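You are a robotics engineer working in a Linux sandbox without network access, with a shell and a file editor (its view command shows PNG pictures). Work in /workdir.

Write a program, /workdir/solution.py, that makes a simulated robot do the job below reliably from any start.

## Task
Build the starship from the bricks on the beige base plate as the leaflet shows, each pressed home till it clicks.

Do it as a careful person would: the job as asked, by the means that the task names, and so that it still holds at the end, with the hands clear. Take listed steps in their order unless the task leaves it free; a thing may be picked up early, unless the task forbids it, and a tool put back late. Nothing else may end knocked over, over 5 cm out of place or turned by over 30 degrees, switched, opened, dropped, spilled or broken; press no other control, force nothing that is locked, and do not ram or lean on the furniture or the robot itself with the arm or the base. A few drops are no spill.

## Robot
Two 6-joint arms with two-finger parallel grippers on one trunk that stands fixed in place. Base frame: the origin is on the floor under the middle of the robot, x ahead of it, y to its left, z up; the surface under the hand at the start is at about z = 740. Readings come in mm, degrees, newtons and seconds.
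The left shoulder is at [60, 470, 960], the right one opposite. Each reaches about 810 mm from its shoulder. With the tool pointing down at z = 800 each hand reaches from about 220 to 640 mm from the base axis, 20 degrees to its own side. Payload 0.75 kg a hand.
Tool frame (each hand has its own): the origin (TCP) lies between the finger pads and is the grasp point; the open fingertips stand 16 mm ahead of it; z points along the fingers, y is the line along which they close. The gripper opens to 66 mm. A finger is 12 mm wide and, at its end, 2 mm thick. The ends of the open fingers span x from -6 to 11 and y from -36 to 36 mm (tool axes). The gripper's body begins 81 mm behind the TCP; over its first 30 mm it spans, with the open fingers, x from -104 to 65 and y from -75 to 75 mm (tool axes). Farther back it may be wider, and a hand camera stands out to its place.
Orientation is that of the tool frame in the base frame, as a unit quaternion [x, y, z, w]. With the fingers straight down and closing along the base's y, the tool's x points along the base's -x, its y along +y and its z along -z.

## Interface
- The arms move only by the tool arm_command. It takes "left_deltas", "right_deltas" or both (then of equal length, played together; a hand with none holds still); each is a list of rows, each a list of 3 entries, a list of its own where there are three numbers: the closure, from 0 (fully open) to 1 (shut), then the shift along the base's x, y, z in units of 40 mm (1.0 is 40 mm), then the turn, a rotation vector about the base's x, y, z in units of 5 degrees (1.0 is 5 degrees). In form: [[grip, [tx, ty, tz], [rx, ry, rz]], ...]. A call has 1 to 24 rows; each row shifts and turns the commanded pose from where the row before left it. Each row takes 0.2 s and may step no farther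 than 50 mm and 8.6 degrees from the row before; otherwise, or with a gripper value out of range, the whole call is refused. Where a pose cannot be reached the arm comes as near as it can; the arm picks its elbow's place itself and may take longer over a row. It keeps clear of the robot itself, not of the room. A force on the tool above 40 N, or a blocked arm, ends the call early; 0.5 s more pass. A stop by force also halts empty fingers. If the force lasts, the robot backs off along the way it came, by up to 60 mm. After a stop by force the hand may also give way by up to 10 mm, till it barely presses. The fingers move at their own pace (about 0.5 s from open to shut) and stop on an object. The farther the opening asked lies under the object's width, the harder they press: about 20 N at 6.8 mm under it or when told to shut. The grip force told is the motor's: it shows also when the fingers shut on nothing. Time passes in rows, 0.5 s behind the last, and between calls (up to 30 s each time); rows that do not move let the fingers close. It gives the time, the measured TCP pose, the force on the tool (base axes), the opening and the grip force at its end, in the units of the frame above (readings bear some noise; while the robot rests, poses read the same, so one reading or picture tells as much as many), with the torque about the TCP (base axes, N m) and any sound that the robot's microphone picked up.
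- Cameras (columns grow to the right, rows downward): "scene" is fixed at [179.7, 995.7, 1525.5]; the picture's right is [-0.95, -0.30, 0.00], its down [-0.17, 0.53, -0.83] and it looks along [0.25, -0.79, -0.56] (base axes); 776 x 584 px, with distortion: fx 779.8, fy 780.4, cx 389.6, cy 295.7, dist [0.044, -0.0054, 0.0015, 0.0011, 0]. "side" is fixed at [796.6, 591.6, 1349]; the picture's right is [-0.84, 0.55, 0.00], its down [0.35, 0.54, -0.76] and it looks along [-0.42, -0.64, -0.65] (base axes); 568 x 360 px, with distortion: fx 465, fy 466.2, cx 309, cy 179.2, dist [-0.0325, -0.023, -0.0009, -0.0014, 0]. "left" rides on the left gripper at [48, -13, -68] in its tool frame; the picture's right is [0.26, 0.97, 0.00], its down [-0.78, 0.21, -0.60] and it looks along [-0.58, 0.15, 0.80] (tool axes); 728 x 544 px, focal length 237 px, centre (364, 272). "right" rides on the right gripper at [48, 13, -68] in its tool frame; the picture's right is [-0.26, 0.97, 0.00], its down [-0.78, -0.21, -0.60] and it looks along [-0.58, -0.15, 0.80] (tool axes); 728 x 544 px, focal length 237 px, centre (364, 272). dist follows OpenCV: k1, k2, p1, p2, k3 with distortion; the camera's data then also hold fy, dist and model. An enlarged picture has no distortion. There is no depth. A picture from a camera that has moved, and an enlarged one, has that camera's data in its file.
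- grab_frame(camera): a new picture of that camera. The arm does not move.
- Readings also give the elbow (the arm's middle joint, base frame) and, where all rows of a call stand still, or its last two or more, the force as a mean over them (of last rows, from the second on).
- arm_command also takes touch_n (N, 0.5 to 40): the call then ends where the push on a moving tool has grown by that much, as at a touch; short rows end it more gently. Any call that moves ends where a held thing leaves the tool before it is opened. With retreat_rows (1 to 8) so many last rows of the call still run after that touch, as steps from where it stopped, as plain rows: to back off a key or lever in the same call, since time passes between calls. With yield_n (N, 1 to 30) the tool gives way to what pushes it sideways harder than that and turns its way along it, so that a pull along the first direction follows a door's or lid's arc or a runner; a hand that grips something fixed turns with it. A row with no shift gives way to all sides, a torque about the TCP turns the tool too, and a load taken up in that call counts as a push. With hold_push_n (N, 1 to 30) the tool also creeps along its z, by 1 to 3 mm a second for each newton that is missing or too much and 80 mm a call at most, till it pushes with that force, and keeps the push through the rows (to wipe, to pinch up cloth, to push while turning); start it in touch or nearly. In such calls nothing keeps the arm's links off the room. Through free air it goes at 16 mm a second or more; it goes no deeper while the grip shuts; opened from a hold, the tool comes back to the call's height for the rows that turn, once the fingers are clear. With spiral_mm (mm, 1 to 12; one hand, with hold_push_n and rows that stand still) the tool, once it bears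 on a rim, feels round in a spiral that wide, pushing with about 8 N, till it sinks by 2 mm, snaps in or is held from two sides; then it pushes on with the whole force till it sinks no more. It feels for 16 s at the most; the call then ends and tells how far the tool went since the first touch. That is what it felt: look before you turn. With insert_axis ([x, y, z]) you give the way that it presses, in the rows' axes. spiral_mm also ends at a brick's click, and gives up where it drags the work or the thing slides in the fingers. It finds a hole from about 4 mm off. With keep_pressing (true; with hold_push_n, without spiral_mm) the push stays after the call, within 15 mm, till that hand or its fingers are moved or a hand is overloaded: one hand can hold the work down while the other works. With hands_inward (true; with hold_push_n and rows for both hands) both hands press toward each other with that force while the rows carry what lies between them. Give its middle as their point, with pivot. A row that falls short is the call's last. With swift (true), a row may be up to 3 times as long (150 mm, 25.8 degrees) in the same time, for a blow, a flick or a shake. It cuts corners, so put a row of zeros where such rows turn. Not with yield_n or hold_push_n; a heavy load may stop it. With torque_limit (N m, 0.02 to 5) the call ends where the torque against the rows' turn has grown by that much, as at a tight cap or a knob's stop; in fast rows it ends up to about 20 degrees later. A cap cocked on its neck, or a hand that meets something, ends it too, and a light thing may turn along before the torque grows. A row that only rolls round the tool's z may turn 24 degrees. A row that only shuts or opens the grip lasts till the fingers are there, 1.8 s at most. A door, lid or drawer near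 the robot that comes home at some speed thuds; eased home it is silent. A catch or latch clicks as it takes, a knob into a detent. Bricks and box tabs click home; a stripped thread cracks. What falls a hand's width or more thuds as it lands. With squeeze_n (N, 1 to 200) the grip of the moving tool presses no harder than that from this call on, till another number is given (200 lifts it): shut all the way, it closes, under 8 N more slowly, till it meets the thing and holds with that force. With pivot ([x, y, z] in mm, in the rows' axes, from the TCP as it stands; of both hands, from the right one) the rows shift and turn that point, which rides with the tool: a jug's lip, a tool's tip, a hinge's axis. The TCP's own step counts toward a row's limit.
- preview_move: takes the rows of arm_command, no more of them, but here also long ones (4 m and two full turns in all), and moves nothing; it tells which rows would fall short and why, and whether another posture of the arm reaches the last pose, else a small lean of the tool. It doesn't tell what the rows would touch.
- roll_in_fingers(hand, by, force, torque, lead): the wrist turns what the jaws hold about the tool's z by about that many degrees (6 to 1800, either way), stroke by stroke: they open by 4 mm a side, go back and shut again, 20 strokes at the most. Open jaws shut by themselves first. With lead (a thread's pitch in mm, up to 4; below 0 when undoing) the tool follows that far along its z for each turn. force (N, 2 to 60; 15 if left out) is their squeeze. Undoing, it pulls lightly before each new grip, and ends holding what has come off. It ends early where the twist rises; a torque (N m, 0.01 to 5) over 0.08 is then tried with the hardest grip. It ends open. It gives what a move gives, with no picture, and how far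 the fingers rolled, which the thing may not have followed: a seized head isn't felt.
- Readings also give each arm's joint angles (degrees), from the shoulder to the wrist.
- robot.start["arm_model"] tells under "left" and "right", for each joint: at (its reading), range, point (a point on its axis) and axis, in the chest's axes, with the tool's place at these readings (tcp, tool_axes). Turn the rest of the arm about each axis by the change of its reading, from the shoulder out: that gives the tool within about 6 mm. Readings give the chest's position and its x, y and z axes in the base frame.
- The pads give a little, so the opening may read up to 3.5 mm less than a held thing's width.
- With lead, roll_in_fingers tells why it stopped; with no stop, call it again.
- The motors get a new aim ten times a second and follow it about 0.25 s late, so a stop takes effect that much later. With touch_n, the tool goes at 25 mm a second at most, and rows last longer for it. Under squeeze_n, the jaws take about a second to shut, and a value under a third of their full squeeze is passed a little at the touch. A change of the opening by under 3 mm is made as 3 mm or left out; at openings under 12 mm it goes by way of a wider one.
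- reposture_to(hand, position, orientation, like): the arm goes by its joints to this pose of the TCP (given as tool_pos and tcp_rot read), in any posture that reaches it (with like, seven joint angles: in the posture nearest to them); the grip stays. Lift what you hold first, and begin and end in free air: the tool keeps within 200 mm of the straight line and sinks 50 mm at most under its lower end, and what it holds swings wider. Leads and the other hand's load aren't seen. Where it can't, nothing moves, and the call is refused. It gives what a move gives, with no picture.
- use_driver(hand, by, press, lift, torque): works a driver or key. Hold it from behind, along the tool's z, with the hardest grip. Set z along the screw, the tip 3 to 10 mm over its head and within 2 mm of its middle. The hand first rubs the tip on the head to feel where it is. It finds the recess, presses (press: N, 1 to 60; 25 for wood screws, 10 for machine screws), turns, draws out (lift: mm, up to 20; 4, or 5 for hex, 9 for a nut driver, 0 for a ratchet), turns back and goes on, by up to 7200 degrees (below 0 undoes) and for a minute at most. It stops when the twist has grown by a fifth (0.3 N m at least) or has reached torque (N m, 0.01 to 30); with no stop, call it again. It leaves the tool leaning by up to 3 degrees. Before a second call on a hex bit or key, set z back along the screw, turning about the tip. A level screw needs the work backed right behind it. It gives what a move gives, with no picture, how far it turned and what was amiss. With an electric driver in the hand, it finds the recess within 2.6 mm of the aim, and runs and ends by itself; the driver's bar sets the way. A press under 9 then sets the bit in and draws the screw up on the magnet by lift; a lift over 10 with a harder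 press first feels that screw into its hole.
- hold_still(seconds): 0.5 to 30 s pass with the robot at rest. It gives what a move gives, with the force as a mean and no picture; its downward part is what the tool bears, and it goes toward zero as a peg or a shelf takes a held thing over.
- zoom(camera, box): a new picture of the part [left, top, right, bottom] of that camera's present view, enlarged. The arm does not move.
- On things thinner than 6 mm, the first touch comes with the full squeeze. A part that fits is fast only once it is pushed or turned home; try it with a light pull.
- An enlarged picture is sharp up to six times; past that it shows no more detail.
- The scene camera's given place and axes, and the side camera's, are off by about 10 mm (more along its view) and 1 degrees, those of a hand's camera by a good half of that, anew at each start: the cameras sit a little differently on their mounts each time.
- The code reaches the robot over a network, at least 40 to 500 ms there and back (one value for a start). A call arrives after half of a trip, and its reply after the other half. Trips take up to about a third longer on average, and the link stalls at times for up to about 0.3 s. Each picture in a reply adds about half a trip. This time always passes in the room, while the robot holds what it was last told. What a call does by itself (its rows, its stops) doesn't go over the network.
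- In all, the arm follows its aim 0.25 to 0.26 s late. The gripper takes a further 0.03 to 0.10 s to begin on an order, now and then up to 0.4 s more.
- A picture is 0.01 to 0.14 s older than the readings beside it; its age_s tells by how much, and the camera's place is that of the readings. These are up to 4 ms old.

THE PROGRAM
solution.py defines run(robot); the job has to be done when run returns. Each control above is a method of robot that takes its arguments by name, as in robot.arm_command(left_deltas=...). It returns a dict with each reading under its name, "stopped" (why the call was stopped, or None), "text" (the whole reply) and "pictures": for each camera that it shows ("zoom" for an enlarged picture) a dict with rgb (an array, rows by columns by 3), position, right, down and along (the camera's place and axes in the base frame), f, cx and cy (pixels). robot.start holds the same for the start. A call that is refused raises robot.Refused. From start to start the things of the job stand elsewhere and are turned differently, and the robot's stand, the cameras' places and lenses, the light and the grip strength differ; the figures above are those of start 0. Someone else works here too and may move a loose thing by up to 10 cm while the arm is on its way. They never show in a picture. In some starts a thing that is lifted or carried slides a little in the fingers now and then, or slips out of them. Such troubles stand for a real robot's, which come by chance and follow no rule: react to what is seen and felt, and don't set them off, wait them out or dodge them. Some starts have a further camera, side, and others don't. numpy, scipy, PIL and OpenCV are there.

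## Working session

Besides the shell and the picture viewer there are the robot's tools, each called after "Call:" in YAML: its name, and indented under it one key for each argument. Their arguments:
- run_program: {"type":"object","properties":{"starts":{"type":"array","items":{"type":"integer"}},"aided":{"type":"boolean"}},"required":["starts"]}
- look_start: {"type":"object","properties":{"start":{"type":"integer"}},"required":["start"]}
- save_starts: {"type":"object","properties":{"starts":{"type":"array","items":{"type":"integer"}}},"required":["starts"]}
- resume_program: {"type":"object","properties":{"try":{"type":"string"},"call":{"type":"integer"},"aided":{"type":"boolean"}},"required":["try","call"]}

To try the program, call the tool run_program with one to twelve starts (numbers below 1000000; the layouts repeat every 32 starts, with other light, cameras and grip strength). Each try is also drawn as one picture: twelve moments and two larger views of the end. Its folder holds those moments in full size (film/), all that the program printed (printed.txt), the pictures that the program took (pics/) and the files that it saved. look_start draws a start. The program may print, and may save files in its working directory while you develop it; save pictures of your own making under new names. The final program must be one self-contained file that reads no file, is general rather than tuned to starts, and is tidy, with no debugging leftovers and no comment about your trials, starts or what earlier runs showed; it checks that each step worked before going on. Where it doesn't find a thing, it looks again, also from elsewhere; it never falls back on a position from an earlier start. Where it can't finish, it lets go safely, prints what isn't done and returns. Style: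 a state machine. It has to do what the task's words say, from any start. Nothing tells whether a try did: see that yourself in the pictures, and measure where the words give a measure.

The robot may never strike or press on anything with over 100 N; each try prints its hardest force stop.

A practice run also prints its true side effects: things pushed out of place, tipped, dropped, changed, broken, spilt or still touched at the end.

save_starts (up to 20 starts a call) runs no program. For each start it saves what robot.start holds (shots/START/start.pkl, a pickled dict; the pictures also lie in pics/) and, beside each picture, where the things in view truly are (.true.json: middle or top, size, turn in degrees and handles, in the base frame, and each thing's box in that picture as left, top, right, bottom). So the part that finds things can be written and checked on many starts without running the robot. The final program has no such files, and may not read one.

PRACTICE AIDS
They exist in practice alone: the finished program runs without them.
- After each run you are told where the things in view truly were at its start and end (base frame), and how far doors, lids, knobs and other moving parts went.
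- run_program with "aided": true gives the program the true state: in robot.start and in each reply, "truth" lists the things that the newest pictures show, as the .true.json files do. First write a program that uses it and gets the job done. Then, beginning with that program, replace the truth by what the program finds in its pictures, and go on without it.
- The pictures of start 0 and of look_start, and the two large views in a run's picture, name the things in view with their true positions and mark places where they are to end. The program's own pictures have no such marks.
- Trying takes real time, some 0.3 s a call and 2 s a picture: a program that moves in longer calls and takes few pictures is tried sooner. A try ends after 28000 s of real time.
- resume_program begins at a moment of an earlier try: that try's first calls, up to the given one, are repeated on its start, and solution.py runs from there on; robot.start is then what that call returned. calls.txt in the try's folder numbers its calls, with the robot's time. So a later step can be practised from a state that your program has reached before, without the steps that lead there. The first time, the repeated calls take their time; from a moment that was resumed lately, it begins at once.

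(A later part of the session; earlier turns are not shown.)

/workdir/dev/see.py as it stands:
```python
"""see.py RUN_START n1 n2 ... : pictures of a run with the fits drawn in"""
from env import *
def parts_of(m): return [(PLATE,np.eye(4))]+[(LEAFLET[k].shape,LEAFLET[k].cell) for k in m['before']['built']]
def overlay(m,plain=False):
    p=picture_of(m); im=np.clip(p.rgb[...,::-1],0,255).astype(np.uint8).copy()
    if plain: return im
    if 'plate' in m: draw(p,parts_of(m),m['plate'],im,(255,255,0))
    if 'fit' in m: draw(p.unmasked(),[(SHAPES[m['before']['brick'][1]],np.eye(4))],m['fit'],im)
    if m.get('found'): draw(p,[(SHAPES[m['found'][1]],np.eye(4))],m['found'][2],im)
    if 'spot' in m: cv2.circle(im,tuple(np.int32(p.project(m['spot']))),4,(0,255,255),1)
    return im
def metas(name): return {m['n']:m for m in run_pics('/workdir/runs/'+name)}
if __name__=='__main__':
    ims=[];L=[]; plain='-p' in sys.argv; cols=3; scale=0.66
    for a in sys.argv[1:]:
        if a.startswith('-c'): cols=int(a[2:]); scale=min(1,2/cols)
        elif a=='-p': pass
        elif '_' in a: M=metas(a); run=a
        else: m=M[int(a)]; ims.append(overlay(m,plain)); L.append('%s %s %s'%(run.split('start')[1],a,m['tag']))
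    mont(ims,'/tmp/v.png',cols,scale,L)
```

```bash
cd /workdir; cat dev/exp36.py; python3 dev/summ.py 036_start103; grep -n INJECT runs/036_start103/log.txt; tail -80 runs/036_start103/log.txt | cut -c1-230
```

```text
# ---- experiment: bricks are let fall over the plate, and the plate is not where it is believed to be ----
DONE = set(); RNG = [None]
@wrap_(Builder, 'approach')
def _(inner, self):
    sc, arm, n = self.scene, self.arm, len(self.scene.built)
    if RNG[0] is None: RNG[0] = np.random.default_rng(int(abs(sc.board_corners[0, 1]) * 1000)); RNG.append(int(RNG[0].integers(4))); RNG.append(int(RNG[0].integers(1, 16)))
    rng = RNG[0]
    if n % 4 == RNG[1] and n not in DONE:
        DONE.add(n); PROGRESS[1] = arm.reply['time']; TAG[0] = 'approach'
        self.corner = self.planner.low_corners(arm, self.held, self.plan.part, self.cell)[0]
        T = self.over_cell(26, 2.0); spot = apply(sc.plate, np.r_[rng.uniform(-42, 42, 2), 0])
        T[:2, 3] += (spot - apply(T, self.held[:3, 3]))[:2]
        T[2, 3] += sc.ceiling(T[None, :3, 3])[0] + 22 - apply(T, self.held[:3, 3])[2]
        self.travel(T); log('INJECT drop', bname(self.plan.brick), 'at', apply(inverse(sc.plate) @ arm.tool, self.held[:3, 3]), 'built', n); STATS['inject'] += 1
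        arm.loaded = False; arm.move_fingers(28.0); arm.aim_guessed = True
        raise Dropped
    if n == RNG[2] and 'plate' not in DONE:
        DONE.add('plate'); a = rng.uniform(0, 360); step = np.r_[turn(Z * a) @ X * rng.uniform(40, 95), 0, 0, rng.uniform(-20, 20)]
        sc.plate = nudged(sc.plate, step); self.home = nudged(self.home, step); log('INJECT plate', step)
        return self.decide
    return inner(self)
== 036_start103 grip ['32.6']
  96 t 196 LAY_OUT  cost 3.1 missing []
 100 t 209 dk 2x4           2 r c8.0  t20  T18 Lhv 15 21 |1.21| TAMP 24*~ |0.22|
 148 t 275 dk 2x4           2 l c14.3 t20   SET_DOWN
 172 t 315 dk 2x4           2 r c4.2  t10  T9 Lhhv 15 21 |0.79| TAMP* 24 |-0.93|
 222 t 377 white 2x3S       3 r c12.7 t0    SET_DOWN
 244 t 416 white 2x3S       3 r c8.1  t19  T18 INJECT DROPPED
 259 t 438 LOST 
 271 t 464 white 2x3S       3 r c7.2  t20   PRY 8 TUGT19 Lhv 15 |1.53| TAMP* 24 |0.92|
 319 t 526 white 2x4        4 r c0.2  t0   T0 Lhhv 15 21 |1.31| TAMP 24*~ |0.23|
 372 t 590 white 2x4        4 r c4.8  t9    INJECT SET_DOWN
 389 t 621 white 2x4        4 r c14.2 t25  T23(LOST)
173:[256] INJECT drop white 2x3 slope at [-31.8 -31.1  44.5] built 2
272:[382] INJECT plate [65.2  2.1  0.   0.   0.  -2.5]
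[363]    settle True 1 [ 0.2  0.8  1.2 -0.2  0.2  0.4]
[365]    push 24 F [7.0, 7.1, 18.3]
[366]      HEARD click
[366]    wiggle F [-0.8, -0.5, 23.6]
[367]    push 0 F [1.0, -0.2, -1.3]
[370]    verify   out [-0.04 -0.07] h 0.32 rot [-0.3 -0.2 -0. ] mid h 0.23 mis 0.30 b 0.86 pl 0.81 0.92 [-2.   1.8  0.1 -0.4] Fz -0.2
[370] ACCEPT t=586 {'click': 1, 'pop': 0}
[370] CHOOSE t=586 built 4, loose 15 drift [-8.7 -0.9  0.8]
[370] INSPECT t=586 white 2x4 for 4 at [352. -80. 754.]: right cost 4.7 tilt 10 heading 11 twist 0 opening 24
[372]    id 372 [352. -80. 754.] white 2x4 0.88 [-0.9 -1.  -0.3] down [-0.  0. -1.] 1.4s
[372] GRASP t=590 white 2x4 for 4 at [351. -81. 754.]: right cost 4.8 tilt 9 heading 11 twist 0 opening 24 corr [ 0.1  0.  -0.3]
[378]    settle True 0 [-0.3 -0.7 -0.8  0.   0.  -0.2]
[379]    close 6 15.3 6.8 t=600.4 width 15.8 axis [0. 1. 0.]
[380]    close 200 14.6 32.9 t=601.5 width 15.8 axis [0. 1. 0.]
[382]    hold True 0.82 [0.8 0.  0.5 0.1 0.4 0.3] y 0.03 w 14.6 33.2
[382] INJECT plate [65.2  2.1  0.   0.   0.  -2.5]
[382]    setting_down 22.5 [420. -68. 771.] tilt 10 heading 14
[382] SET_DOWN t=603 
[382]    setting_down 22.5 [420. -68. 771.] tilt 10 heading 14
[387]    id 387 [421. -66. 754.] white 2x4 0.90 [ 17.4 -19.5   2.4] down [-0. -0. -1.] 1.2s
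[387] CHOOSE t=617 built 4, loose 15 drift [-8.7 -0.9  0.8]
[387] INSPECT t=617 white 2x4 for 4 at [440. -86. 754.]: right cost 14.2 tilt 25 heading 4 twist 0 opening 24
[389]    id 389 [440. -86. 754.] white 2x4 0.86 [-2.6  0.1  3. ] down [ 0. -0. -1.] 1.1s
[389] GRASP t=621 white 2x4 for 4 at [439. -86. 754.]: right cost 14.2 tilt 25 heading 4 twist 0 opening 24 corr [-2.3  0.1  3. ]
[396]    settle True 1 [ 0.2  0.3 -0.6 -1.  -1.3  0.4]
[397]    close 6 15.3 8.3 t=632.5 width 15.8 axis [0. 1. 0.]
[398]    close 200 14.6 29.6 t=633.6 width 15.8 axis [0. 1. 0.]
[400]    hold True 0.86 [ 1.1 -0.1 -0.2  1.  -1.  -0.3] y -0.05 w 14.6 30.0
[400]    setting_down 26.8 [418.  16. 772.] tilt 20 heading 45
[400] APPROACH t=635 cost 11.8
[400]    corners [(-1, -1), (1, -1)] tilt 23 heading 0 bearing 46 J [ 53.  63.  44. -19.  58.  59.] away [0. 0.]
[403]    hold True 0.86 [ 0.  0.  0. -0. -0.  0.] y -0.05 w 14.6 29.6
[403]    approach out [2.30 1.75] h 25.77 rot [ 9.1 -6.9  0.2]  b 0.86 pl 0.06 0.05 [0. 0. 0. 0.] LOST Fz 1.4
[404]      travel miss [ 1.1  1.8  5.6  0.4 -0.1 -0.2] joints [42. 42. 61.  2. 61. -4.]
[411]    find_plate False [0. 0. 0. 0. 0. 0.]
[411] Traceback (most recent call last):
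  File "solution.py", line 2645, in _
    try: r = inner(self)
             ~~~~~^^^^^^
  File "solution.py", line 2349, in approach
    return self.regrip if self.find_plate() is None else self.decide
                          ~~~~~~~~~~~~~~~^^
  File "solution.py", line 2522, in g
    def g(self, *a, **k): return f(inner, self, *a, **k)
                                 ~^^^^^^^^^^^^^^^^^^^^^^
  File "solution.py", line 2678, in _
    if r is None: raise RuntimeError('plate lost')
                  ^^^^^^^^^^^^^^^^^^^^^^^^^^^^^^^^
RuntimeError: plate lost

[411] Traceback (most recent call last):
  File "solution.py", line 2665, in run
    try: b.run()
         ~~~~~^^
  File "solution.py", line 1922, in run
    state = state()
  File "solution.py", line 2522, in g
    def g(self, *a, **k): return f(inner, self, *a, **k)
                                 ~^^^^^^^^^^^^^^^^^^^^^^
  File "solution.py", line 2722, in _
    return inner(self)
  File "solution.py", line 2522, in g
    def g(self, *a, **k): return f(inner, self, *a, **k)
                                 ~^^^^^^^^^^^^^^^^^^^^^^
  File "solution.py", line 2645, in _
    try: r = inner(self)
             ~~~~~^^^^^^
  File "solution.py", line 2349, in approach
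    return self.regrip if self.find_plate() is None else self.decide
                          ~~~~~~~~~~~~~~~^^
  File "solution.py", line 2522, in g
    def g(self, *a, **k): return f(inner, self, *a, **k)
                                 ~^^^^^^^^^^^^^^^^^^^^^^
  File "solution.py", line 2678, in _
    if r is None: raise RuntimeError('plate lost')
                  ^^^^^^^^^^^^^^^^^^^^^^^^^^^^^^^^
RuntimeError: plate lost

[411] built 4 t=666 real=1573 grasp=9 missed=0 set_down=3 dropped=1 lost=1 search=0 regrip=0 land=4 hook=10 level=4 press=4 lift_off=0 tug=0 tamp=4 stop=0
[411] {'reposture_to': 15, 'reposture_to#': 11, 'arm_command': 1045, 'arm_command#': 241, 'zoom': 304, 'zoom#': 159} cpu 116 02:29:05
```

```bash
cd /workdir/dev; python3 see.py -c4 036_start103 387 389 400 403; cp /tmp/v.png /tmp/v103.png; cd ..; for s in 77 66 112 113; do python3 dev/summ.py 036_start$s | cut -c1-170; done
```

```text
== 036_start77 grip ['24.1']
 104 t 197 LAY_OUT  cost 2.1 missing []
 106 t 204 dk 2x4           2 r c1.5  t0   T0 INJECT DROPPED
 125 t 231 LOST 
 135 t 248 dk 2x4           2 r c1.8  t4    PRY 8 TUGT5 Lhhv 15 21 |0.73| TAMP 24*~ |-0.19|
 192 t 315 dk 2x4           2 l c59.5 t40  tw45  SET_DOWN
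 213 t 353 dk 2x4           2 r c21.2 t20   SET_DOWN
 235 t 387 dk 2x4           2 r c3.5  t9   T10 Lhhhhv 15 21 |0.25| TAMP 24*~ |-0.06|
 295 t 457 white 2x3S       3 r c12.6 t14  T13 Lhhv 15 |2.29| TAMP* 24 |3.33|
 341 t 516 white 2x4        4 r c0.4  t0   T0 Lhv 15 21 |0.85| TAMP 24*~ |-0.17|
 387 t 569 white 2x4        4 r c7.6  t15  T13 INJECT DROPPED
 403 t 591 LOST 
 415 t 612 white 2x4        4 r c32.1 t0    SET_DOWN
 435 t 647 white 2x4        4 l c27.8 t-10  SET_DOWN
 455 t 682 white 2x4        4 r c4.3  t10  T9 Lv 15 21 |0.99| TAMP 24*~ |-0.35|
 499 t 735 red 2x2S         5 r c3.3  t4   T5 Lhhv 15 21 |-0.52| TAMP* 24 |-0.83|
 549 t 800 red 2x2S         5 l c12.8 t0    SET_DOWN
 569 t 839 red 2x2S         5 r c7.5  t20  T18 Lhhv 15* 21 |-0.95|
 607 t 889 grey 2x6         6 l c8.3  t0    SET_DOWN
 631 t 927 grey 2x6         6 r c2.2  t5    INJECTT5(LOST)T5 Lhv 15 21 |0.71| TAMP 24*~ |0.47|
 689 t1004 grey 2x6         6 r c33.6 t-25  SET_DOWN
 707 t1033 grey 2x6         6 r c23.2 t-29  SET_DOWN
 727 t1067 grey 2x6         6 r c4.4  t10  T9 INJECT DROPPED
 746 t1091 LOST 
 764 t1128 grey 2x6         6 r c4.6  t9   T9 Lhv 15 21 |0.74| TAMP 24*~ |1.92|
 811 t1184 LOST 
 819 t1202 white 2x3        7 r c4.3  t10  T10 Lhhv 15 21 |2.30| TAMP 24*~ |1.65|
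 872 t1268 black 2x2        7 l c8.6  t0    SET_DOWN
 891 t1302 black 2x2        7 r c2.6  t5   T4 Lhv 15 21 |-0.25| TAMP* 24 |-0.64|
 938 t1361 white 2x2S       8 l c13.0 t0    SET_DOWN
 962 t1400 white 2x2S       8 r c7.2  t20  T19 Lhv 15* 21 |1.52|
 995 t1445 black round      9 r c4.5  t0   T-1 INJECT DROPPED
1010 t1468 LOST 
1028 t1504 black round      9 r c5.1  t10   PRY 8 TUGT10 Lhhhhv 15 21* |-0.16|
1082 t1570 black round      9 l c11.0 t0    SET_DOWN
1101 t1607 black round      9 r c5.2  t15  T13 Lhhhv 15 21 |-0.75| TAMP* 24 |-0.95|
1154 t1675 red 2x4         10 l c18.0 t30  tw14  SET_DOWN
1174 t1711 red 2x4         10 r c1.8  t5   T5 Lhv 15 21 |0.74| TAMP 24*~ |-0.21|
1223 t1772 blue 2x2S       11 r c8.4  t19  T20 Lhhv 15* 21 |0.89|
1261 t1826 red 2x2S        12 l c7.3  t0    SET_DOWN
1280 t1861 red 2x2S        12 r c1.1  t0   T0 INJECT DROPPED
1295 t1884 LOST 
1315 t1941 red 2x2S        12 l c40.7 t39  tw14  SET_DOWN
1335 t1977 red 2x2S        12 l c18.6 t25   SET_DOWN
1356 t2015 red 2x2S        12 r c0.4  t0   T0 Lhv* 15 |0.66|
1386 t2051 SEARCH 
1500 t2400 SEARCH 
== 036_start66 grip ['23.1']
 104 t 251 LAY_OUT  cost 3.9 missing []
 108 t 265 dk 2x4           2 r c34.0 t44   SET_DOWN
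 128 t 307 dk 2x4           2 l c6.7  t20  T19 Lhhhv 15 21 DRAG |1.00| TAMP* 24 |-0.09|
 181 t 396 dk 2x4           2 l c35.5 t34  tw27  SET_DOWN
 198 t 431 dk 2x4           2 l c6.5  t20  T20 Lhhv 15 |1.17| TAMP 24*~ |0.19|
 244 t 508 white 2x3S       3 l c10.6 t25  T24 INJECT DROPPED
 259 t 537 LOST 
 271 t 566 white 2x3S       3 l c16.1 t25   PRY 8 TUG INJECT SET_DOWN
 293 t 612 white 2x3S       3 l c21.2 t39  T39 L(LOST) LIFT_OFF(LOST) DRAG(LOST)
 329 t 686 white 2x3S       3 l c69.2 t30   PRY 8 TUGT27 Lhv 15 21 DRAG |2.50| TAMP 24~ 33!~ |2.75| TAMP 33*!~ |2.45|
 404 t 810 LOST 
 418 t 848 white 2x4        4 l c3.6  t10  T10 Lhv 15 21 DRAG |1.09| TAMP 24*~ |2.63|
 472 t 938 white 2x4        4 r c15.4 t5    SET_DOWN
 496 t 985 white 2x4        4 l c10.5 t25  T23 Lhv 15 21 |0.98| TAMP* 24 |0.05|
 544 t1062 red 2x2S         5 l c15.4 t0    SET_DOWN
 562 t1109 red 2x2S         5 l c11.5 t25  T22 Lhv* 15 |-0.48|
 593 t1163 red 2x2S         5 l c22.3 t35  tw14 T34 INJECT DROPPED
 608 t1192 LOST 
 618 t1213 red 2x2S         5 l c38.9 t35  tw14  PRY 8 TUG SET_DOWN
 642 t1260 red 2x2S         5 l c15.4 t29  T30 Lhhhhhv 15 21 DRAG |-0.76| TAMP 24*~ |-0.72|
 705 t1366 grey 2x6         6 r c18.2 t0    SET_DOWN
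 723 t1401 grey 2x6         6 r c14.4 t29  T29 Lhv~v 15 21 |0.53| TAMP* 24 |-0.00|
 774 t1486 grey 2x6         6 l c32.6 t5    SET_DOWN
 795 t1531 grey 2x6         6 r c32.9 t45  T45 Lhhhhv LIFT_OFF TUGT47 Lhhv~v LIFT_OFF TUGT46 Lhhhhv LIFT_OFF TUGT43 Lhhv LIFT_OFF TUGT42 Lhv LIFT_OFF TUGT42 Lhhhhh LIFT_O
 957 t1803 black 2x2        7 l c8.2  t15  T15 Lhhv* 15 |0.63|
 993 t1867 white 2x3        7 r c17.2 t10   SET_DOWN
1013 t1912 white 2x3        7 l c11.4 t30  T29 INJECT DROPPED
1027 t1939 LOST 
1043 t1986 SEARCH 
1077 t2072 white 2x3        7 l c29.7 t25  tw25  MISSED
1086 t2087 LOST 
1094 t2115 white 2x3        7 l c36.9 t-6  tw24  SET_DOWN
1113 t2158 white 2x3        7 l c11.5 t25  T24 Lhhv~v LIFT_OFF TUGT24 Lhhhhv~v 15 21 |1.71| TAMP 24*~ |1.09|
1191 t2291 white 2x2S       8 l c19.6 t0    SET_DOWN
1210 t2335 white 2x2S       8 l c17.0 t29  T29 Lhhv~v~v 15 21 |0.71| TAMP 24*~ |1.93|
1267 t2436 black round      9 l c5.4  t9   T10 Lv 15 21 |1.59| TAMP* 24 |0.92|
1310 t2511 black round      9 r c23.4 t30   SET_DOWN
1330 t2555 black round      9 l c11.9 t19  T19 Lhhv 15 |0.92| TAMP* 24 |0.22|
1373 t2632 red 2x4         10 l c11.0 t15  T14 INJECT DROPPED
1387 t2659 LOST 
1397 t2683 red 2x4         10 l c11.1 t25   PRY 8 TUGT25 Lhv~v 15 21 |0.99| TAMP 24*!~ |-0.46|
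1456 t2783 blue 2x2S       11 l c24.1 t15   SET_DOWN
1474 t2819 blue 2x2S       11 l c11.8 t25  T23 Lhhv 15 21 |1.03| TAMP 24*~ |0.82|
1522 t2904 red 2x2S        12 l c25.5 t34  tw29 T34 Lhhhv 15 DRAG |-0.59| |0.95| TAMP 24*~ |-0.63|
1578 t3014 red 2x2S        12 r c43.2 t45  tw29  MISSED
1595 t3044 red 2x2S        12 r c120.6! t49   SET_DOWN
1615 t3090 red 2x2S        12 l c8.6  t14  T12 Lhv 15* 21 |1.53|
1653 t3161 white 2x3S      13 r c12.5 t0    SET_DOWN
1673 t3206 white 2x3S      13 l c9.4  t25  T24 INJECT DROPPED
1692 t3239 LOST 
1706 t3276 SEARCH 
1815 t3649 SEARCH 
1974 t4208 FINISH 
== 036_start112 grip ['31.8']
 114 t 261 LAY_OUT  cost 2.2 missing []
 116 t 268 dk 2x4           2 r c3.3  t4   T5 Lhhv~v 15 21 DRAG |1.02| TAMP 24*~ |-0.04|
 171 t 354 dk 2x4           2 r c3.2  t9   T8 INJECT DROPPED
 186 t 382 LOST 
 201 t 417 dk 2x4           2 r c34.2 t-34  SET_DOWN
 220 t 457 dk 2x4           2 l c25.1 t-10  SET_DOWN
 243 t 504 dk 2x4           2 r c3.4  t10  T9 Lhv 15 21 |0.94| TAMP 24*~ |-0.19|
 290 t 577 white 2x3S       3 r c6.3  t14   INJECTT15(LOST)T15 Lhhv 15 21 |1.59| TAMP* 24 |1.44|
 344 t 666 white 2x4        4 r c0.5  t0   T0 Lhhv 15 21 |1.17| TAMP 24*~ |0.05|
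 392 t 740 white 2x4        4 r c4.2  t9   T10 Lhv 15 21 |1.05| TAMP 24*~ |0.02|
 441 t 815 red 2x2S         5 r c3.5  t5   T4 INJECT DROPPED
 455 t 843 LOST 
 471 t 881 red 2x2S         5 r c25.7 t33   SET_DOWN
 494 t 928 red 2x2S         5 r c1.4  t0   T0 Lhhv* 15 |0.65|
 530 t 987 red 2x2S         5 l c14.5 t0    SET_DOWN
 551 t1033 red 2x2S         5 r c9.0  t19  T19 Lhhv* 15 DRAG |0.02|
 588 t1096 grey 2x6         6 l c7.3  t0    SET_DOWN
 608 t1140 grey 2x6         6 r c3.1  t9    SET_DOWN
 626 t1174 grey 2x6         6 r c0.3  t0   T0 Lhhv 15 |1.17| TAMP 24*~ |0.36|
 675 t1252 grey 2x6         6 l c11.6 t10   SET_DOWN
 694 t1292 grey 2x6         6 r c4.6  t15  T15 Lhhhhv 15 21 |1.67| TAMP 24*~ |0.82|
 748 t1376 white 2x3        7 r c4.9  t14  T14 INJECT DROPPED
 762 t1402 LOST 
 780 t1452 white 2x3        7 r c2.8  t9    PRY 8 TUGT10 Lhv 15 |1.88| TAMP 24*~ |1.77|
 832 t1535 black 2x2        7 l c10.2 t0    SET_DOWN
 856 t1581 black 2x2        7 r c4.7  t9   T9 Lhv 15* 21{pop} |-0.31| TAMP* 24 |-0.52|
 901 t1653 white 2x2S       8 l c11.2 t0    SET_DOWN
 922 t1698 white 2x2S       8 r c5.5  t15  T14 Lhhv 15* 21 |0.91|
 959 t1759 black round      9 r c3.4  t0   T0 Lhhv* 15 |0.70|
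 997 t1823 black round      9 l c10.1 t14  T13 INJECT DROPPED
1016 t1856 LOST 
1037 t1910 LOST 
1054 t1959 black round      9 l c40.1 t39   SET_DOWN
1075 t2010 black round      9 r c23.3 t20   SET_DOWN
1096 t2058 black round      9 r c5.5  t10  T9 Lhv* 15 |0.19|
1131 t2117 red 2x4         10 r c2.0  t5   T4 Lhhv 15 |0.87| TAMP 24*~ |-0.29|
1183 t2202 blue 2x2S       11 l c12.2 t10   SET_DOWN! DROPPED
1199 t2233 LOST 
1223 t2302 blue 2x2S       11 l c37.9 t-35 tw29 (nohold) MISSED
1241 t2337 blue 2x2S       11 l c40.4 t44   SET_DOWN
1261 t2381 blue 2x2S       11 r c7.0  t15  T14 Lhhv* 15 |0.90|
1299 t2442 red 2x2S        12 r c16.2 t34   SET_DOWN
1318 t2483 red 2x2S        12 r c1.2  t0   T0 Lhv 15 21 |0.31| TAMP* 24 |0.12|
1366 t2560 red 2x2S        12 l c35.8 t34  tw45  DROPPED
1377 t2584 LOST 
1383 t2596 red 2x2S        12 l c82.0! t30   SET_DOWN
1401 t2633 red 2x2S        12 l c9.6  t20   SET_DOWN
1421 t2677 red 2x2S        12 r c7.5  t15  T12 INJECT DROPPED
1440 t2709 LOST 
1454 t2745 red 2x2S        12 r c42.0 t7    SET_DOWN
1475 t2787 red 2x2S        12 l c35.0 t-35  SET_DOWN
1495 t2832 red 2x2S        12 r c7.6  t15  T13 Lhv 15 21 |0.54| TAMP 24*~ |0.35|
1543 t2906 white 2x3S      13 r c126.0! t31  tw63  MISSED
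1562 t2941 white 2x3S      13 r c113.6! t49  tw45  MISSED
1579 t2972 LOST 
1593 t3016 LOST 
1607 t3060 white 2x3S      13 r c131.1! t49  tw45  MISSED
1622 t3086 LOST 
1638 t3138 SEARCH 
1760 t3549 SEARCH 
== 036_start113 grip ['23.7']
  98 t 195 LAY_OUT  cost 2.0 missing []
 100 t 203 dk 2x4           2 r c1.3  t5   T4 INJECT DROPPED
 115 t 225 LOST 
 125 t 241 dk 2x4           2 r c3.2  t9    PRY 8 TUGT9 Lhv 15 21 |1.23| TAMP 24*~ |0.23|
 175 t 300 dk 2x4           2 r c31.5 t40  tw29  SET_DOWN
 192 t 328 dk 2x4           2 r c5.7  t15  T15 Lhhv 15 21 |1.17| TAMP 24*~ |0.84|
 242 t 390 white 2x3S       3 l c12.9 t0    SET_DOWN
 262 t 425 white 2x3S       3 r c7.5  t19   SET_DOWN
 279 t 452 white 2x3S       3 r c7.3  t20  T19 Lhhhv~v~v 15 21 |3.01| TAMP* 24 |2.26|
 337 t 520 white 2x4        4 r c1.0  t0   T0T0 Lhv 15 21 |0.89| TAMP 24*~ |-0.24|
 385 t 580 white 2x4        4 r c2.0  t5   T5 INJECT DROPPED
 399 t 601 LOST 
 409 t 616 white 2x4        4 r c3.5  t4    PRY 8 TUGT5 Lhv 15 21 |0.87| TAMP 24*~ |-0.41|
 464 t 683 red 2x2S         5 r c6.9  t10   SET_DOWN
 482 t 716 red 2x2S         5 r c4.8  t9   T9 Lhhv 15* 21 |-0.50|
 527 t 772 red 2x2S         5 l c10.9 t0    SET_DOWN
 547 t 810 red 2x2S         5 r c5.1  t15   INJECT SET_DOWN
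 569 t 842 red 2x2S         5 r c18.2 t35  T35(LOST)T33 Lhv 15 21 |-0.19| TAMP 24*~ |-0.26|
 622 t 926 grey 2x6         6 r c3.9  t-10 T6 Lhv 15 21 |0.40| TAMP 24*~ |0.03|
 671 t 989 grey 2x6         6 l c18.0 t30   SET_DOWN
 693 t1025 grey 2x6         6 r c2.3  t0   T0 INJECT DROPPED
 707 t1048 LOST 
 719 t1074 grey 2x6         6 r c4.3  t0   T0 Lhv 15 21 |0.13| TAMP 24*~ |2.71|
 767 t1139 white 2x3        7 r c5.0  t14  T13 Lhv 15 21 |1.38| TAMP 24*~ |1.25|
 816 t1203 black 2x2        7 l c9.7  t10   SET_DOWN
 837 t1239 black 2x2        7 r c2.2  t4   T5 Lhv* 15 |0.66|
 870 t1284 white 2x2S       8 l c27.8 t34   SET_DOWN
 889 t1320 white 2x2S       8 r c8.0  t15  T12 Lhv 15 21 |1.95| TAMP 24*~ |1.12|
 937 t1383 black round      9 r c8.9  t15  T15 INJECT DROPPED
 951 t1405 LOST 
 967 t1438 black round      9 r c28.3 t16   SET_DOWN
 987 t1481 black round      9 l c12.2 t14   SET_DOWN
1010 t1522 black round      9 r c5.6  t14  T16 Lhhv 15 |1.17| TAMP* 24 |0.45|
1055 t1579 black round      9 r c27.5 t5    SET_DOWN
1076 t1619 black round      9 r c2.9  t0   T0 Lhv* 15 |0.82|
1108 t1658 SEARCH 
1144 t1724 SEARCH 
1188 t1830 SEARCH 
1224 t1898 SEARCH 
1270 t2005 SEARCH 
1304 t2071 SEARCH 
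1304 t2071 FINISH 
```

View /tmp/v103.png

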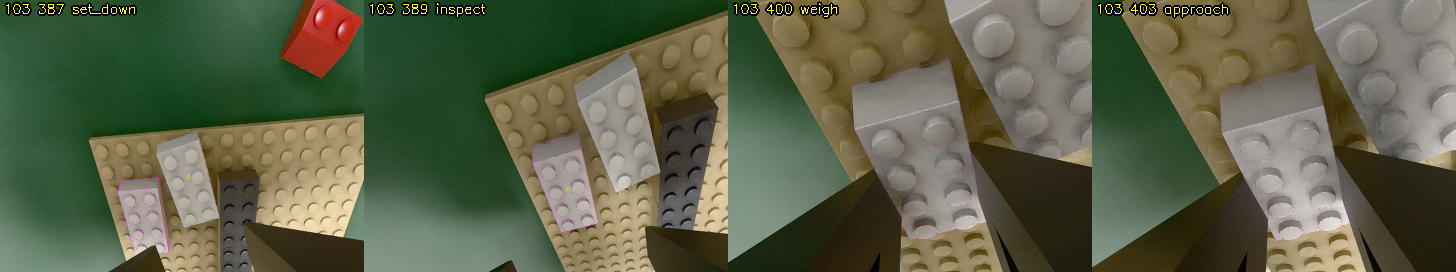

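```bash
cd /workdir; grep -n "red 2x4" runs/036_start113/log.txt | cut -c1-200 | head -30; awk -F'[][]' '$2>=1106 && $2<=1230' runs/036_start113/log.txt | cut -c1-200 | head -80
```

```text
44:[78]    id 78 [648.  33. 754.] red 2x4 0.93 [-6.7 -2.7 -1. ] down [-0.  0. -1.] 1.5s
844:[1182]    id 1182 [641.  30. 754.] red 2x4 0.92 [ 0.7 -0.7 -0.5] down [-0.  0. -1.] 1.4s
870:[1264]    id 1264 [641.  29. 754.] red 2x4 0.87 [ 0.1 -1.3  0.6] down [ 0.  0. -1.] 1.6s
[1108]    verify   out [0.17 -0.16] h 0.64 rot [-1.6 -0.5 -0.8] mid h 0.82 mis 0.38 b 0.87 pl 0.77 0.75 [ 0.1  0.2 -0.4  0.1] Fz -3.1
[1108] ACCEPT t=1658 {'click': 1, 'pop': 0}
[1108] CHOOSE t=1658 built 14, loose 5 drift [ 1.5 -6.1  1.1]
[1108] SEARCH t=1658 
[1110]    find_plate True [ 0.2 -0.3  0.6 -0.1  0.  -0. ]
[1110] SURVEY t=1662 [-0.2  0.1 -0.2 -0.1  0.7  5.7] [ 0.5  0.5 -0.6 -0.5 -0.4  6.6]
[1126]      travel miss [ 0.2 -2.2 -7.3  0.3  0.6 -0.3] joints [37. 29. 55. -0. 94. -6.]
[1134]      travel miss [-2.7 -0.9 -6.5  0.2  1.3 -0.3] joints [  3. -24. 121.   0.  80.  -7.]
[1135] IDENTIFY t=1706 
[1137]      travel miss [-1.5 -1.5 -6.2 -0.3  0.5 -0.1] joints [42. 36. 75. -7. 59. 28.]
[1138]    id 1138 [ 476. -104.  758.] none 1.7s
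[1140]    id 1140 [ 484. -110.  758.] none 1.8s
[1142]    id 1142 [ 505. -133.  758.] none 1.6s
[1144]    id 1144 [ 513. -141.  758.] none 1.6s
[1144] CHOOSE t=1724 built 14, loose 5 drift [ 1.8 -6.4  1.1]
[1144] SEARCH t=1724 
[1146]    find_plate True [ 0.2 -0.3 -0.  -0.  -0.  -0. ]
[1146] SURVEY t=1729 [-0.2  0.1 -0.2 -0.1  0.7  5.7] [ 0.5  0.5 -0.6 -0.5 -0.4  6.6]
[1170]      travel miss [-2.1 -0.9 -6.3  0.   1.4 -0.1] joints [  3. -24. 121.  -0.  80.  -3.]
[1171] IDENTIFY t=1774 
[1174]    id 1174 [ 477. -104.  758.] none 9.3s
[1176]    id 1176 [ 484. -110.  758.] none 9.1s
[1178]    id 1178 [ 579. -224.  754.] white 2x3 slope 0.79 [ 0.1 -0.2  0.2] down [ 0.2 -0.  -1. ] 3.2s
[1182]    id 1182 [641.  30. 754.] red 2x4 0.92 [ 0.7 -0.7 -0.5] down [-0.  0. -1.] 1.4s
[1184]    id 1184 [502.  54. 754.] red 2x2 slope 0.86 [-1.3  0.7  1.1] down [-0. -0. -1.] 1.3s
[1186]    id 1186 [501. 253. 745.] blue 2x2 slope 0.76 [-0.1  0.7  0.3] down [-0.  0. -1.] 1.4s
[1188]    id 1188 [554. 322. 745.] red 2x2 slope 0.85 [ 0.6  0.1 -0.7] down [-0. -0. -1.] 1.5s
[1188] CHOOSE t=1830 built 14, loose 5 drift [ 1.9 -6.7  1.1]
[1188] SEARCH t=1830 
[1189]      travel miss [-3.6  0.8 -5.1  0.2  1.1 -0.2] joints [ 17. -19. 124.  -0.  73.  11.]
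[1192]    find_plate True [-0.  -0.   0.  -0.  -0.   0.1]
[1192] SURVEY t=1840 [-0.2  0.1 -0.2 -0.1  0.7  5.7] [ 0.5  0.5 -0.6 -0.5 -0.4  6.6]
[1197]      travel miss [-0.   0.7 -6.6  0.   0.6  0.1] joints [-0. 26. 64.  1. 81. -7.]
[1208]      travel miss [-0.2 -2.2 -6.5  0.4  0.4 -0.1] joints [38. 29. 56.  0. 94. 13.]
[1217] IDENTIFY t=1885 
[1220]    id 1220 [ 477. -105.  758.] none 1.6s
[1222]    id 1222 [ 484. -110.  758.] none 1.3s
[1224]    id 1224 [ 506. -133.  758.] none 1.5s
[1224] CHOOSE t=1898 built 14, loose 5 drift [ 1.9 -6.8  1.1]
[1224] SEARCH t=1898 
[1226]    find_plate True [-0.1  0.1 -0.   0.   0.1 -0.1]
[1226] SURVEY t=1903 [-0.2  0.1 -0.2 -0.1  0.7  5.7] [ 0.5  0.5 -0.6 -0.5 -0.4  6.6]
[1227]      travel miss [-2.7  1.1 -5.7 -0.   1.3  0. ] joints [  0. -22. 122.   1.  79. -10.]
```

```bash
cd /workdir; cat src/g_plan.py
```

```text
# ---------------------------------------------------------------------------
# Choosing grips, and places to put a brick down. All choices are rated by costs.
# ---------------------------------------------------------------------------

TILTS = np.arange(-35, 51, 5)               # of the hand as it takes a brick
DROP_TILTS = np.arange(-45, 66, 5)          # and as it lets one go; the steepest need a small fall
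GRIP_HEIGHT = 3.8           # of the fingertips above the bottom of a brick that is to be pressed on
RELEASE_OPENING, TAMP_OPENING = 24.0, 6.4
SET_DOWN, FLIP, TOUCHING, HOPELESS = 7.0, 14.0, 20.0, 100.0
LEAN = np.array([9.0, 7.0])         # the roll and pitch with which a brick comes down on one corner
CORNERS = np.array([(1, 1), (1, -1), (-1, 1), (-1, -1)])


def pivot_of(shape, corner):
    """The point of a brick's underside about which it leans toward a corner."""
    return np.r_[corner * (shape.high[:2] - 3), -HEIGHT / 2]


def leaning(shape, corner, share=1.0):
    """The pose of a brick that leans toward a corner, in the frame of the upright one."""
    rotation, pivot = turn(share * np.r_[LEAN * corner[::-1] * (-1, 1), 0]), pivot_of(shape, corner)
    return pose(rotation, pivot - rotation @ pivot)


def tips_pose(tilt):
    """The tool at heading 0, with the lowest corner of its tips at z = 0 and the pads' hold over the origin."""
    rotation = tool_rotation(0, tilt)
    tips = TIP_CORNERS @ rotation.T
    return pose(rotation, [0.09 * tilt - tips[:, 0].mean(), 0, -tips[:, 2].min()])


TIPS_POSES = np.array([tips_pose(tilt) for tilt in TILTS])


def tilt_cost(tools):
    tilt = np.degrees(np.arccos((-tools[..., 2, 2]).clip(-1, 1)))
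    return 0.04 * tilt + 0.0013 * tilt ** 2


def likeness(tools, tool):
    """From 1 for poses that are turned like the tool to 0 for quite different ones."""
    return np.exp(4 * (dot(tools[:, :3, :3], tool[:3, :3]).sum(1) - 3))


def yawed(angles):
    return np.array([pose(turn(Z * angle)) for angle in angles])


def closing_axes(shape, down):
    """The level axes along which a resting brick can be taken, each with its cost."""
    if shape.form == "round" and abs(down[2]) > 0.9:
        return [(turn(Z * angle) @ Y, 0.0) for angle in range(0, 180, 15)]
    if shape.form == "round":
        return [(unit(np.cross(down, Z)), 0.0), (Z, 2.0)]
    axes = (Y, 0.0), (Z, 2.0), (X, 6.0 if shape.form == "slope" else float(shape.length > 2))
    return [(unit(axis - down * (axis @ down)), cost + 10 * abs(axis @ down)) for axis, cost in axes if abs(axis @ down) < 0.7]


@functools.lru_cache(64)
def grips_on(shape, down):
    """Ways to take a resting brick: the tool's pose in the brick's frame once it is held, the same while
    the open fingers come down (they may stand askew, and then turn the brick), the opening and a cost."""
    down, rows = np.array(down), []
    for (axis, cost), sign in itertools.product(closing_axes(shape, down), (1, -1)):
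        frame = np.c_[np.cross(down, sign * axis), sign * axis, -down]
        low, high = (shape.extremes @ frame).min(0), (shape.extremes @ frame).max(0)
        tall, lengthwise = high[2] - low[2], shape.form == "slope" and axis[0] > 0.7
        middle = np.r_[shape.studs.mean(0), 0] if axis[2] > 0.9 else shape.middle + lengthwise * Z * (LIP - HEIGHT) / 2
        base = pose(frame, frame @ (middle @ frame[:, 0], (low[1] + high[1]) / 2, low[2]))
        heights = {2.2: 1, GRIP_HEIGHT: 0} if tall < 13 else {tall / 2 - 3.5: 0, tall - 5.5: 4}
        if lengthwise and abs(down[2]) > 0.7:
            heights = {LIP - 2: 1}
        offsets = [d for d in (0, 2, -2, 4.5, -4.5, 9, -9) if abs(d) < (high[0] - low[0]) / 2 - 3.5]
        twists = (0,) if shape.form == "round" or high[1] - low[1] > 20 else (0, 15, -15, 30, -30, 45, -45)
        for height, offset, twist in itertools.product(heights, offsets, twists):
            held, askew = (base @ pose(turn(Z * angle), (offset, 0, height)) @ TIPS_POSES for angle in (0, twist))
            opening = (high[1] - low[1]) / np.cos(np.radians(twist)) + 10 * np.tan(np.radians(abs(twist))) + 9
            extra = cost + 0.15 * abs(offset) + 0.14 * abs(twist) + 0.004 * twist ** 2 + heights[height]
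            rows.append((held, askew, np.full(len(TILTS), opening), np.full(len(TILTS), extra)))
    return [np.concatenate(column) for column in zip(*rows)]


def grips_for(brick):
    """The same for a brick as it lies. If it leans, the hand may lean less: the fingers turn it as they close."""
    rotation, rows = brick.pose[:3, :3], []
    for down in near_downs(brick.shape, -rotation[2]):
        held, askew, openings, extra = grips_on(brick.shape, tuple(down.round(6)))
        closing = held[:, :3, 1] @ rotation.T
        slant = np.degrees(np.arcsin(closing[:, 2].clip(-1, 1)))
        for share in (0.0, 0.5, 1.0) if np.abs(slant).max() > 8 else (0.0,):
            rolls = share * slant[:, None] * unit(np.cross(Z, closing)) @ rotation
            rolled, angle = askew.copy(), share * np.abs(slant)
            rolled[:, :3] = Rotation.from_rotvec(rolls, degrees=True).as_matrix() @ askew[:, :3]
            rows.append((held, rolled, openings + 0.15 * angle, extra + 0.4 * angle))
    return [np.concatenate(column) for column in zip(*rows)]


def flips_left(shape, downs):
    """How many times a brick that rests this way has to be turned over till it stands upright."""
    x, y, z = np.moveaxis(downs, -1, 0)
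    if shape.form == "slope":
        return np.select([z < -0.9, x < -0.9, (x > 0.3) & (np.abs(y) < 0.5)], [0, 1, 1.9], 2.2)
    return np.select([z < -0.9, z < 0.5], [0, 1 + 0.1 * (shape.length - 2) * np.abs(x)], 2)


def tipping(brick, grips):
    """For grips (rotations) and each of the DROP_TILTS: the flips that are left once the brick is let go,
    and the cost of putting it down like that."""
    tools = np.array([tool_rotation(0, tilt) for tilt in range(DROP_TILTS[0] - 10, DROP_TILTS[-1] + 11, 5)])
    downs = np.einsum("gij,tj->gti", grips, -tools[:, 2])
    rested = roll_out(brick.shape, downs)
    flips = flips_left(brick.shape, rested)
    risk = np.lib.stride_tricks.sliding_window_view(flips, 5, axis=1) @ [0.15, 0.25, 0.2, 0.25, 0.15]
    tumble = 0.1 * np.maximum(np.degrees(np.arccos(dot(downs, rested).clip(-1, 1))) - 3, 0) + tilt_cost(tools)
    steep = 0.3 * np.abs(DROP_TILTS - DROP_TILTS.clip(TILTS[0], TILTS[-1]))
    return flips[:, 2:-2], (SET_DOWN + 4 * brick.moves + tumble[:, 2:-2] + steep
                            + FLIP * (1 + 0.2 * brick.moves) * np.maximum(risk, flips[:, 2:-2]))


def bearing_points(shape):
    """Where the fingertips can press on a brick's top, the middle first, and the normal of the surface there."""
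    middle, reach = -2.7 * (shape.name == "2x2 slope"), 4.7 * (shape.length - 2)
    planes = shape.outer[shape.outer[:, 2] > 0.05]
    for x in dict.fromkeys((middle, middle - reach, middle + reach)):
        heights = -(planes[:, 3] + planes[:, 0] * x) / planes[:, 2]
        yield np.r_[x, 0, heights.min()], planes[heights.argmin(), :3]


def with_room(costs, relief, tools, openings, keep):
    """The costs with what the hand's want of room adds; all but the best few are dropped."""
    chosen = np.argsort(costs)[:keep]
    chosen = chosen[costs[chosen] < HOPELESS]
    result = np.full(len(costs), np.inf)
    if len(chosen):
        result[chosen] = costs[chosen] + relief.costs(tools[chosen], np.broadcast_to(openings, len(costs))[chosen])
    return result


@dataclass
class Plan:
    """How a brick is taken, and for which part (None if it is only in the way)."""
    arm: Arm
    brick: Brick
    part: Part
    held: np.ndarray
    askew: np.ndarray
    opening: float
    cost: float
    cramped: bool


class Planner:
    def __init__(self, scene, arms):
        self.scene, self.arms = scene, arms
        self.failed = []        # tool poses at which the part that is due hasn't gone on

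    def plate_cost(self, plate):
        """How awkward the parts that are still to come are to reach with the plate at this pose."""
        cells = np.array([plate @ shifted(part.cell, Z * (GRIP_HEIGHT - HEIGHT / 2))
                          for part in LEAFLET if part not in self.scene.built])
        tools = cells[:, None] @ (yawed((0, 180))[:, None] @ TIPS_POSES[TILTS <= 45]).reshape(-1, 4, 4)
        costs = np.min([arm.chain.strain(tools) for arm in self.arms], axis=0) + 3 * tilt_cost(tools)
        return (costs.min(1).clip(max=TOUCHING) ** 2).mean() ** 0.5

    def lay_out(self):
        """The best of the plate's four turns, and a pose close to that where the arms reach all parts well."""
        start, options = levelled(self.scene.plate), []
        relief = Relief(self.scene.ground, start[:3, 3], self.scene.solids())
        rim = PLATE.points[~PLATE.detail] * (1.05, 1.05, 0)
        shifts = [np.zeros(3)] + [turn(Z * direction) @ X * length for direction in range(0, 360, 45) for length in (12, 24)]
        for shift, yaw in itertools.product(shifts, (0, 8, -8, 15, -15)):
            moved = nudged(start, np.r_[shift, 0, 0, yaw])
            in_the_way = np.abs(relief.gaps(apply(moved, rim), relief.heights) - PLATE_THICKNESS).max() > 2
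            effort = 0.04 * np.linalg.norm(shift) + 0.06 * abs(yaw) + (0.7 + 3 * in_the_way) * bool(yaw or shift.any())
            options += [(self.plate_cost(moved @ quarter) + effort, start @ quarter, moved @ quarter)
                        for quarter in yawed((0, 90, 180, 270))]
        return min(options, key=lambda option: option[0])[1:]

    def leanings(self, arm, grips, part, cell):
        """For each corner and grip, the tool's pose with the brick leaning on that corner, and its cost.
        The low corner has to be at the far end from a part that the brick abuts."""
        leans = np.array([shifted(leaning(part.shape, corner), Z) for corner in CORNERS])
        tools = levelled(self.scene.plate) @ cell @ leans[:, None] @ grips
        blocked = CORNERS @ (self.scene.away_from_neighbour(part) @ cell[:3, :2]) < -0.5
        return tools, np.where(blocked[:, None], np.inf, arm.chain.strain(tools) + 0.5 * tilt_cost(tools))

    def low_corners(self, arm, held, part, cell):
        """The corners on which the held brick can come down, the best first."""
        tools, costs = (column[:, 0] for column in self.leanings(arm, inverse(held)[None], part, cell))
        costs = costs + self.scene.relief(tools[0, :3, 3]).costs(tools, arm.opening + 1.5)
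        return [CORNERS[k] for k in np.argsort(costs) if costs[k] <= costs.min() + 4]

    def crowding(self, tools, part):
        """For poses of the tool on the plate: how closely the fingers that hold a part pass the one that it abuts."""
        away, body = self.scene.away_from_neighbour(part), apply(part.cell, part.shape.corners)
        corners = np.hstack([finger_corners(2 * part.shape.high[1], side).reshape(2, 4, 3) for side in (-1, 1)])
        tips, backs = (ends @ tools[:, :3, :3].swapaxes(1, 2) + tools[:, None, :3, 3] for ends in corners)
        share = ((body[:, 2].max() - tips[..., 2]) / np.maximum(backs - tips, 1e-3)[..., 2]).clip(0, 1)
        gaps = (tips @ away + share * np.minimum((backs - tips) @ away, 0)).min(1) - (body @ away).min()
        return 3 * away.any() * np.square((1.8 - gaps).clip(0, 2.5))

    def placing(self, arm, grips, part):
        """For each grip, the cost of pressing the part on with it, and the brick's pose on the plate."""
        shape, plate = part.shape, levelled(self.scene.plate)
        tips = grips[:, :3] @ np.c_[TIP_CORNERS, np.ones(2)].T
        tilt = np.degrees(np.arctan2(-grips[:, 2, 0], -grips[:, 2, 2]))
        hold = tips.mean(2) + 0.09 * tilt[:, None] * np.cross(Z, grips[:, :3, 1]) - shape.middle
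        quality = (np.square(tips[:, 2].min(1) + HEIGHT / 2 - GRIP_HEIGHT) + 0.15 * dot(hold[:, :2], hold[:, :2])
                   + np.square(grips[:, 2, 1] / 0.05) + np.square(grips[:, 0, 1] / 0.05) * (shape.symmetry < 4)
                   + 0.5 * np.maximum(-8 - tilt, 0))
        cells = part.cell @ yawed(range(0, 360, 360 // shape.symmetry))
        on_plate = (cells[:, None] @ grips).reshape(-1, 4, 4)
        tools = plate @ on_plate
        leaned = np.concatenate([self.leanings(arm, grips, part, cell)[1].min(0) for cell in cells])
        costs = (np.tile(quality, len(cells)) + arm.chain.strain(tools) + 3 * tilt_cost(tools) + 0.4 * leaned
                 + self.crowding(on_plate, part) + sum(4 * likeness(tools, failed) for failed in self.failed))
        costs = with_room(costs, self.scene.relief(tools[0, :3, 3]), tools, RELEASE_OPENING, 500).reshape(len(cells), -1)
        return costs.min(0), cells[costs.argmin(0)]

    def tampings(self, arm, part, cell, others):
        """Ways to press with the fingertips on a part, and then on those of the others that lie bare: the tool's
        pose on the plate, the point of the tool that bears, and the forces."""
        plate, own, rest = levelled(self.scene.plate), [], []
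        relief = Relief(self.scene.ground, plate[:3, 3], [(part.shape, plate @ cell), *self.scene.solids()])
        others = sorted(others, key=lambda other: np.linalg.norm(other.cell[:3, 3] - cell[:3, 3]))
        for shape, where in [(part.shape, cell)] + [(other.shape, other.cell) for other in others]:
            yaws = yawed(range(0, 360, 90 if shape.symmetry == 4 else 180))
            turns = (yaws[:, None] @ TIPS_POSES[np.abs(TILTS) >= 10]).reshape(-1, 4, 4)
            for place, normal in bearing_points(shape):
                points = TIP_CORNERS[(normal @ turns[:, :3, :3] @ TIP_CORNERS.T).argmin(1)]
                turns[:, :3, 3] = place - np.einsum("nij,nj->ni", turns[:, :3, :3], points)
                tools = shifted(plate, Z * 2) @ where @ turns
                costs = (arm.chain.strain(tools) + tilt_cost(tools) + relief.costs(tools, TAMP_OPENING)
                         - 3 * likeness(tools, arm.tool))
                k = costs.argmin()
                if where is cell or costs[k] < TOUCHING:
                    (own if where is cell else rest).append((where @ turns[k], points[k]))
        return ([(*own[0], (24, 33))] + [(*way, (33, 46)) for way in own[1:] + own[:1]]
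                + [(*way, (24,)) for way in rest[:6]])

    def picking(self, brick, part, at_hand=None, inertia=0.0):
        """The best way to take a brick: to press it on at once, or to put it down in a better attitude.
        With inertia, the arm at hand is preferred as it stands."""
        held, askew, openings, extra = grips_for(brick)
        tools, relief = brick.pose @ askew, self.scene.relief(brick.pose[:3, 3], brick)
        distinct, index = np.unique(held.round(4), axis=0, return_inverse=True)
        rotations, which = np.unique(distinct[:, :3, :3], axis=0, return_inverse=True)
        set_down = tipping(brick, rotations)[1].min(1)[which.ravel()]
        extra = extra + sum(8 * likeness(tools, failed) for failed in brick.failed)
        if at_hand is not None:
            extra = extra + 2 * inertia * np.clip(3 - dot(tools[:, :3, :3], at_hand.tool[:3, :3]).sum(1), 0, 0.3) ** 0.5
        plans = []
        for arm in self.arms:
            after = set_down
            if part is not None:
                after = np.minimum(set_down + self.least_placing(part), self.placing(arm, distinct, part)[0])
            costs = extra + after[index.ravel()] + arm.chain.strain(tools) + tilt_cost(tools) + inertia * (arm is not at_hand)
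            with_hand = with_room(costs, relief, tools, openings, 1200)
            k = with_hand.argmin()
            plans.append(Plan(arm, brick, part, held[k], askew[k], openings[k], with_hand[k],
                              with_hand[k] > costs[k] + TOUCHING))
        return min(plans, key=lambda plan: plan.cost)

    def good_grips(self, part):
        """For each arm, the best few grips with which it can press a part on, and their costs."""
        grips = np.unique(grips_on(part.shape, (0, 0, -1))[0].round(4), axis=0)
        for arm in self.arms:
            costs = self.placing(arm, grips, part)[0]
            order = np.argsort(costs)
            best = order[np.unique(grips[order, :3, :3].round(2), axis=0, return_index=True)[1]]
            best = best[costs[best] < min(costs.min() + 6, HOPELESS)]
            if len(best):
                yield arm, grips[best], costs[best]

    def least_placing(self, part):
        return min([costs.min() for _, _, costs in self.good_grips(part)], default=HOPELESS / 2)

    def outlook(self, part, places, yaws):
        """The cost of taking an upright brick from these places, at these yaws, and pressing it on."""
        result = np.full((len(places), len(yaws)), HOPELESS / 2)
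        for arm, grips, costs in self.good_grips(part):
            tools = np.tile(yawed(yaws)[:, None] @ grips, (len(places), 1, 1, 1, 1))
            tools[..., :3, 3] += places[:, None, None] + Z * HEIGHT / 2
            result = np.minimum(result, (costs + arm.chain.strain(tools) + tilt_cost(tools)).min(2))
        return result

    def want_of_height(self, tools, low):
        """By how much the tool has to be raised at these poses for the hand's low points to clear the ground."""
        points = HAND[low] @ tools[..., :3, :3].swapaxes(-1, -2) + tools[..., None, :3, 3]
        pixels = np.int32(Chart.pixel(points)).clip(0, np.subtract(self.scene.ground.shape[::-1], 1))
        return (self.scene.ground[pixels[..., 1], pixels[..., 0]] + 1.2 * HAND_MARGINS[low] - points[..., 2]).max(-1, initial=0)

    def setting_down(self, arm, brick, held, part):
        """The best way to put down a brick that sits in the hand like this: its cost and the tool's pose."""
        shape, yaws = brick.shape, np.arange(0, 360, 15)
        places, room = self.scene.free_spots()
        costs = (0.15 * np.maximum(shape.high[0] + 28 - room, 0) + 1000 * (room < shape.high[0] + 8)
                 + 0.004 * np.linalg.norm(places - arm.tool[:3, 3], axis=1) + 1.5 * (places[:, 2] < BOARD_Z)
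                 + 0.006 * np.abs(places[:, 1]) + 1000 * (np.linalg.norm(places - arm.chain.shoulder, axis=1) > 720))
        chosen = np.argsort(costs)[:200]
        places, costs = places[chosen], costs[chosen]
        flips, tip_costs = (column[0] for column in tipping(brick, inverse(held)[None, :3, :3]))
        outlook = np.zeros((len(places), len(yaws))) if part is None else self.outlook(part, places, yaws)
        tools, totals = [], []
        for k in np.argsort(tip_costs)[:5]:
            level = pose(tool_rotation(0, DROP_TILTS[k]))
            level[:3, 3] -= np.r_[(level @ held)[:2, 3], apply(level @ held, shape.extremes)[:, 2].min()]
            tool = np.tile(yawed(yaws) @ level, (len(places), 1, 1, 1))
            tool[..., :3, 3] += places[:, None]
            fall = self.want_of_height(tool, apply(level, HAND)[:, 2] < 1.2 * HAND_MARGINS)
            tool[..., 2, 3] += fall
            rotation = (level @ held)[:3, :3]
            yaw = heading_of((turn_onto(rotation[:, 2], Z) @ rotation)[:, 0])
            later = outlook.min(1, keepdims=True) if flips[k] else np.roll(outlook, -round(yaw / 15), axis=1)
            tools.append(tool.reshape(-1, 4, 4))
            totals.append((costs[:, None] + later + arm.chain.strain(tool) + 0.5 * fall).ravel() + tip_costs[k])
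        tools = np.concatenate(tools)
        totals = np.concatenate(totals) + sum(4 * likeness(tools, failed) for failed in brick.failed)
        best = np.argsort(totals)[:30]
        totals = [totals[k] + self.scene.relief(tools[k, :3, 3]).costs(tools[k, None], arm.opening + 12)[0] for k in best]
        return min(totals), tools[best[np.argmin(totals)]]
```

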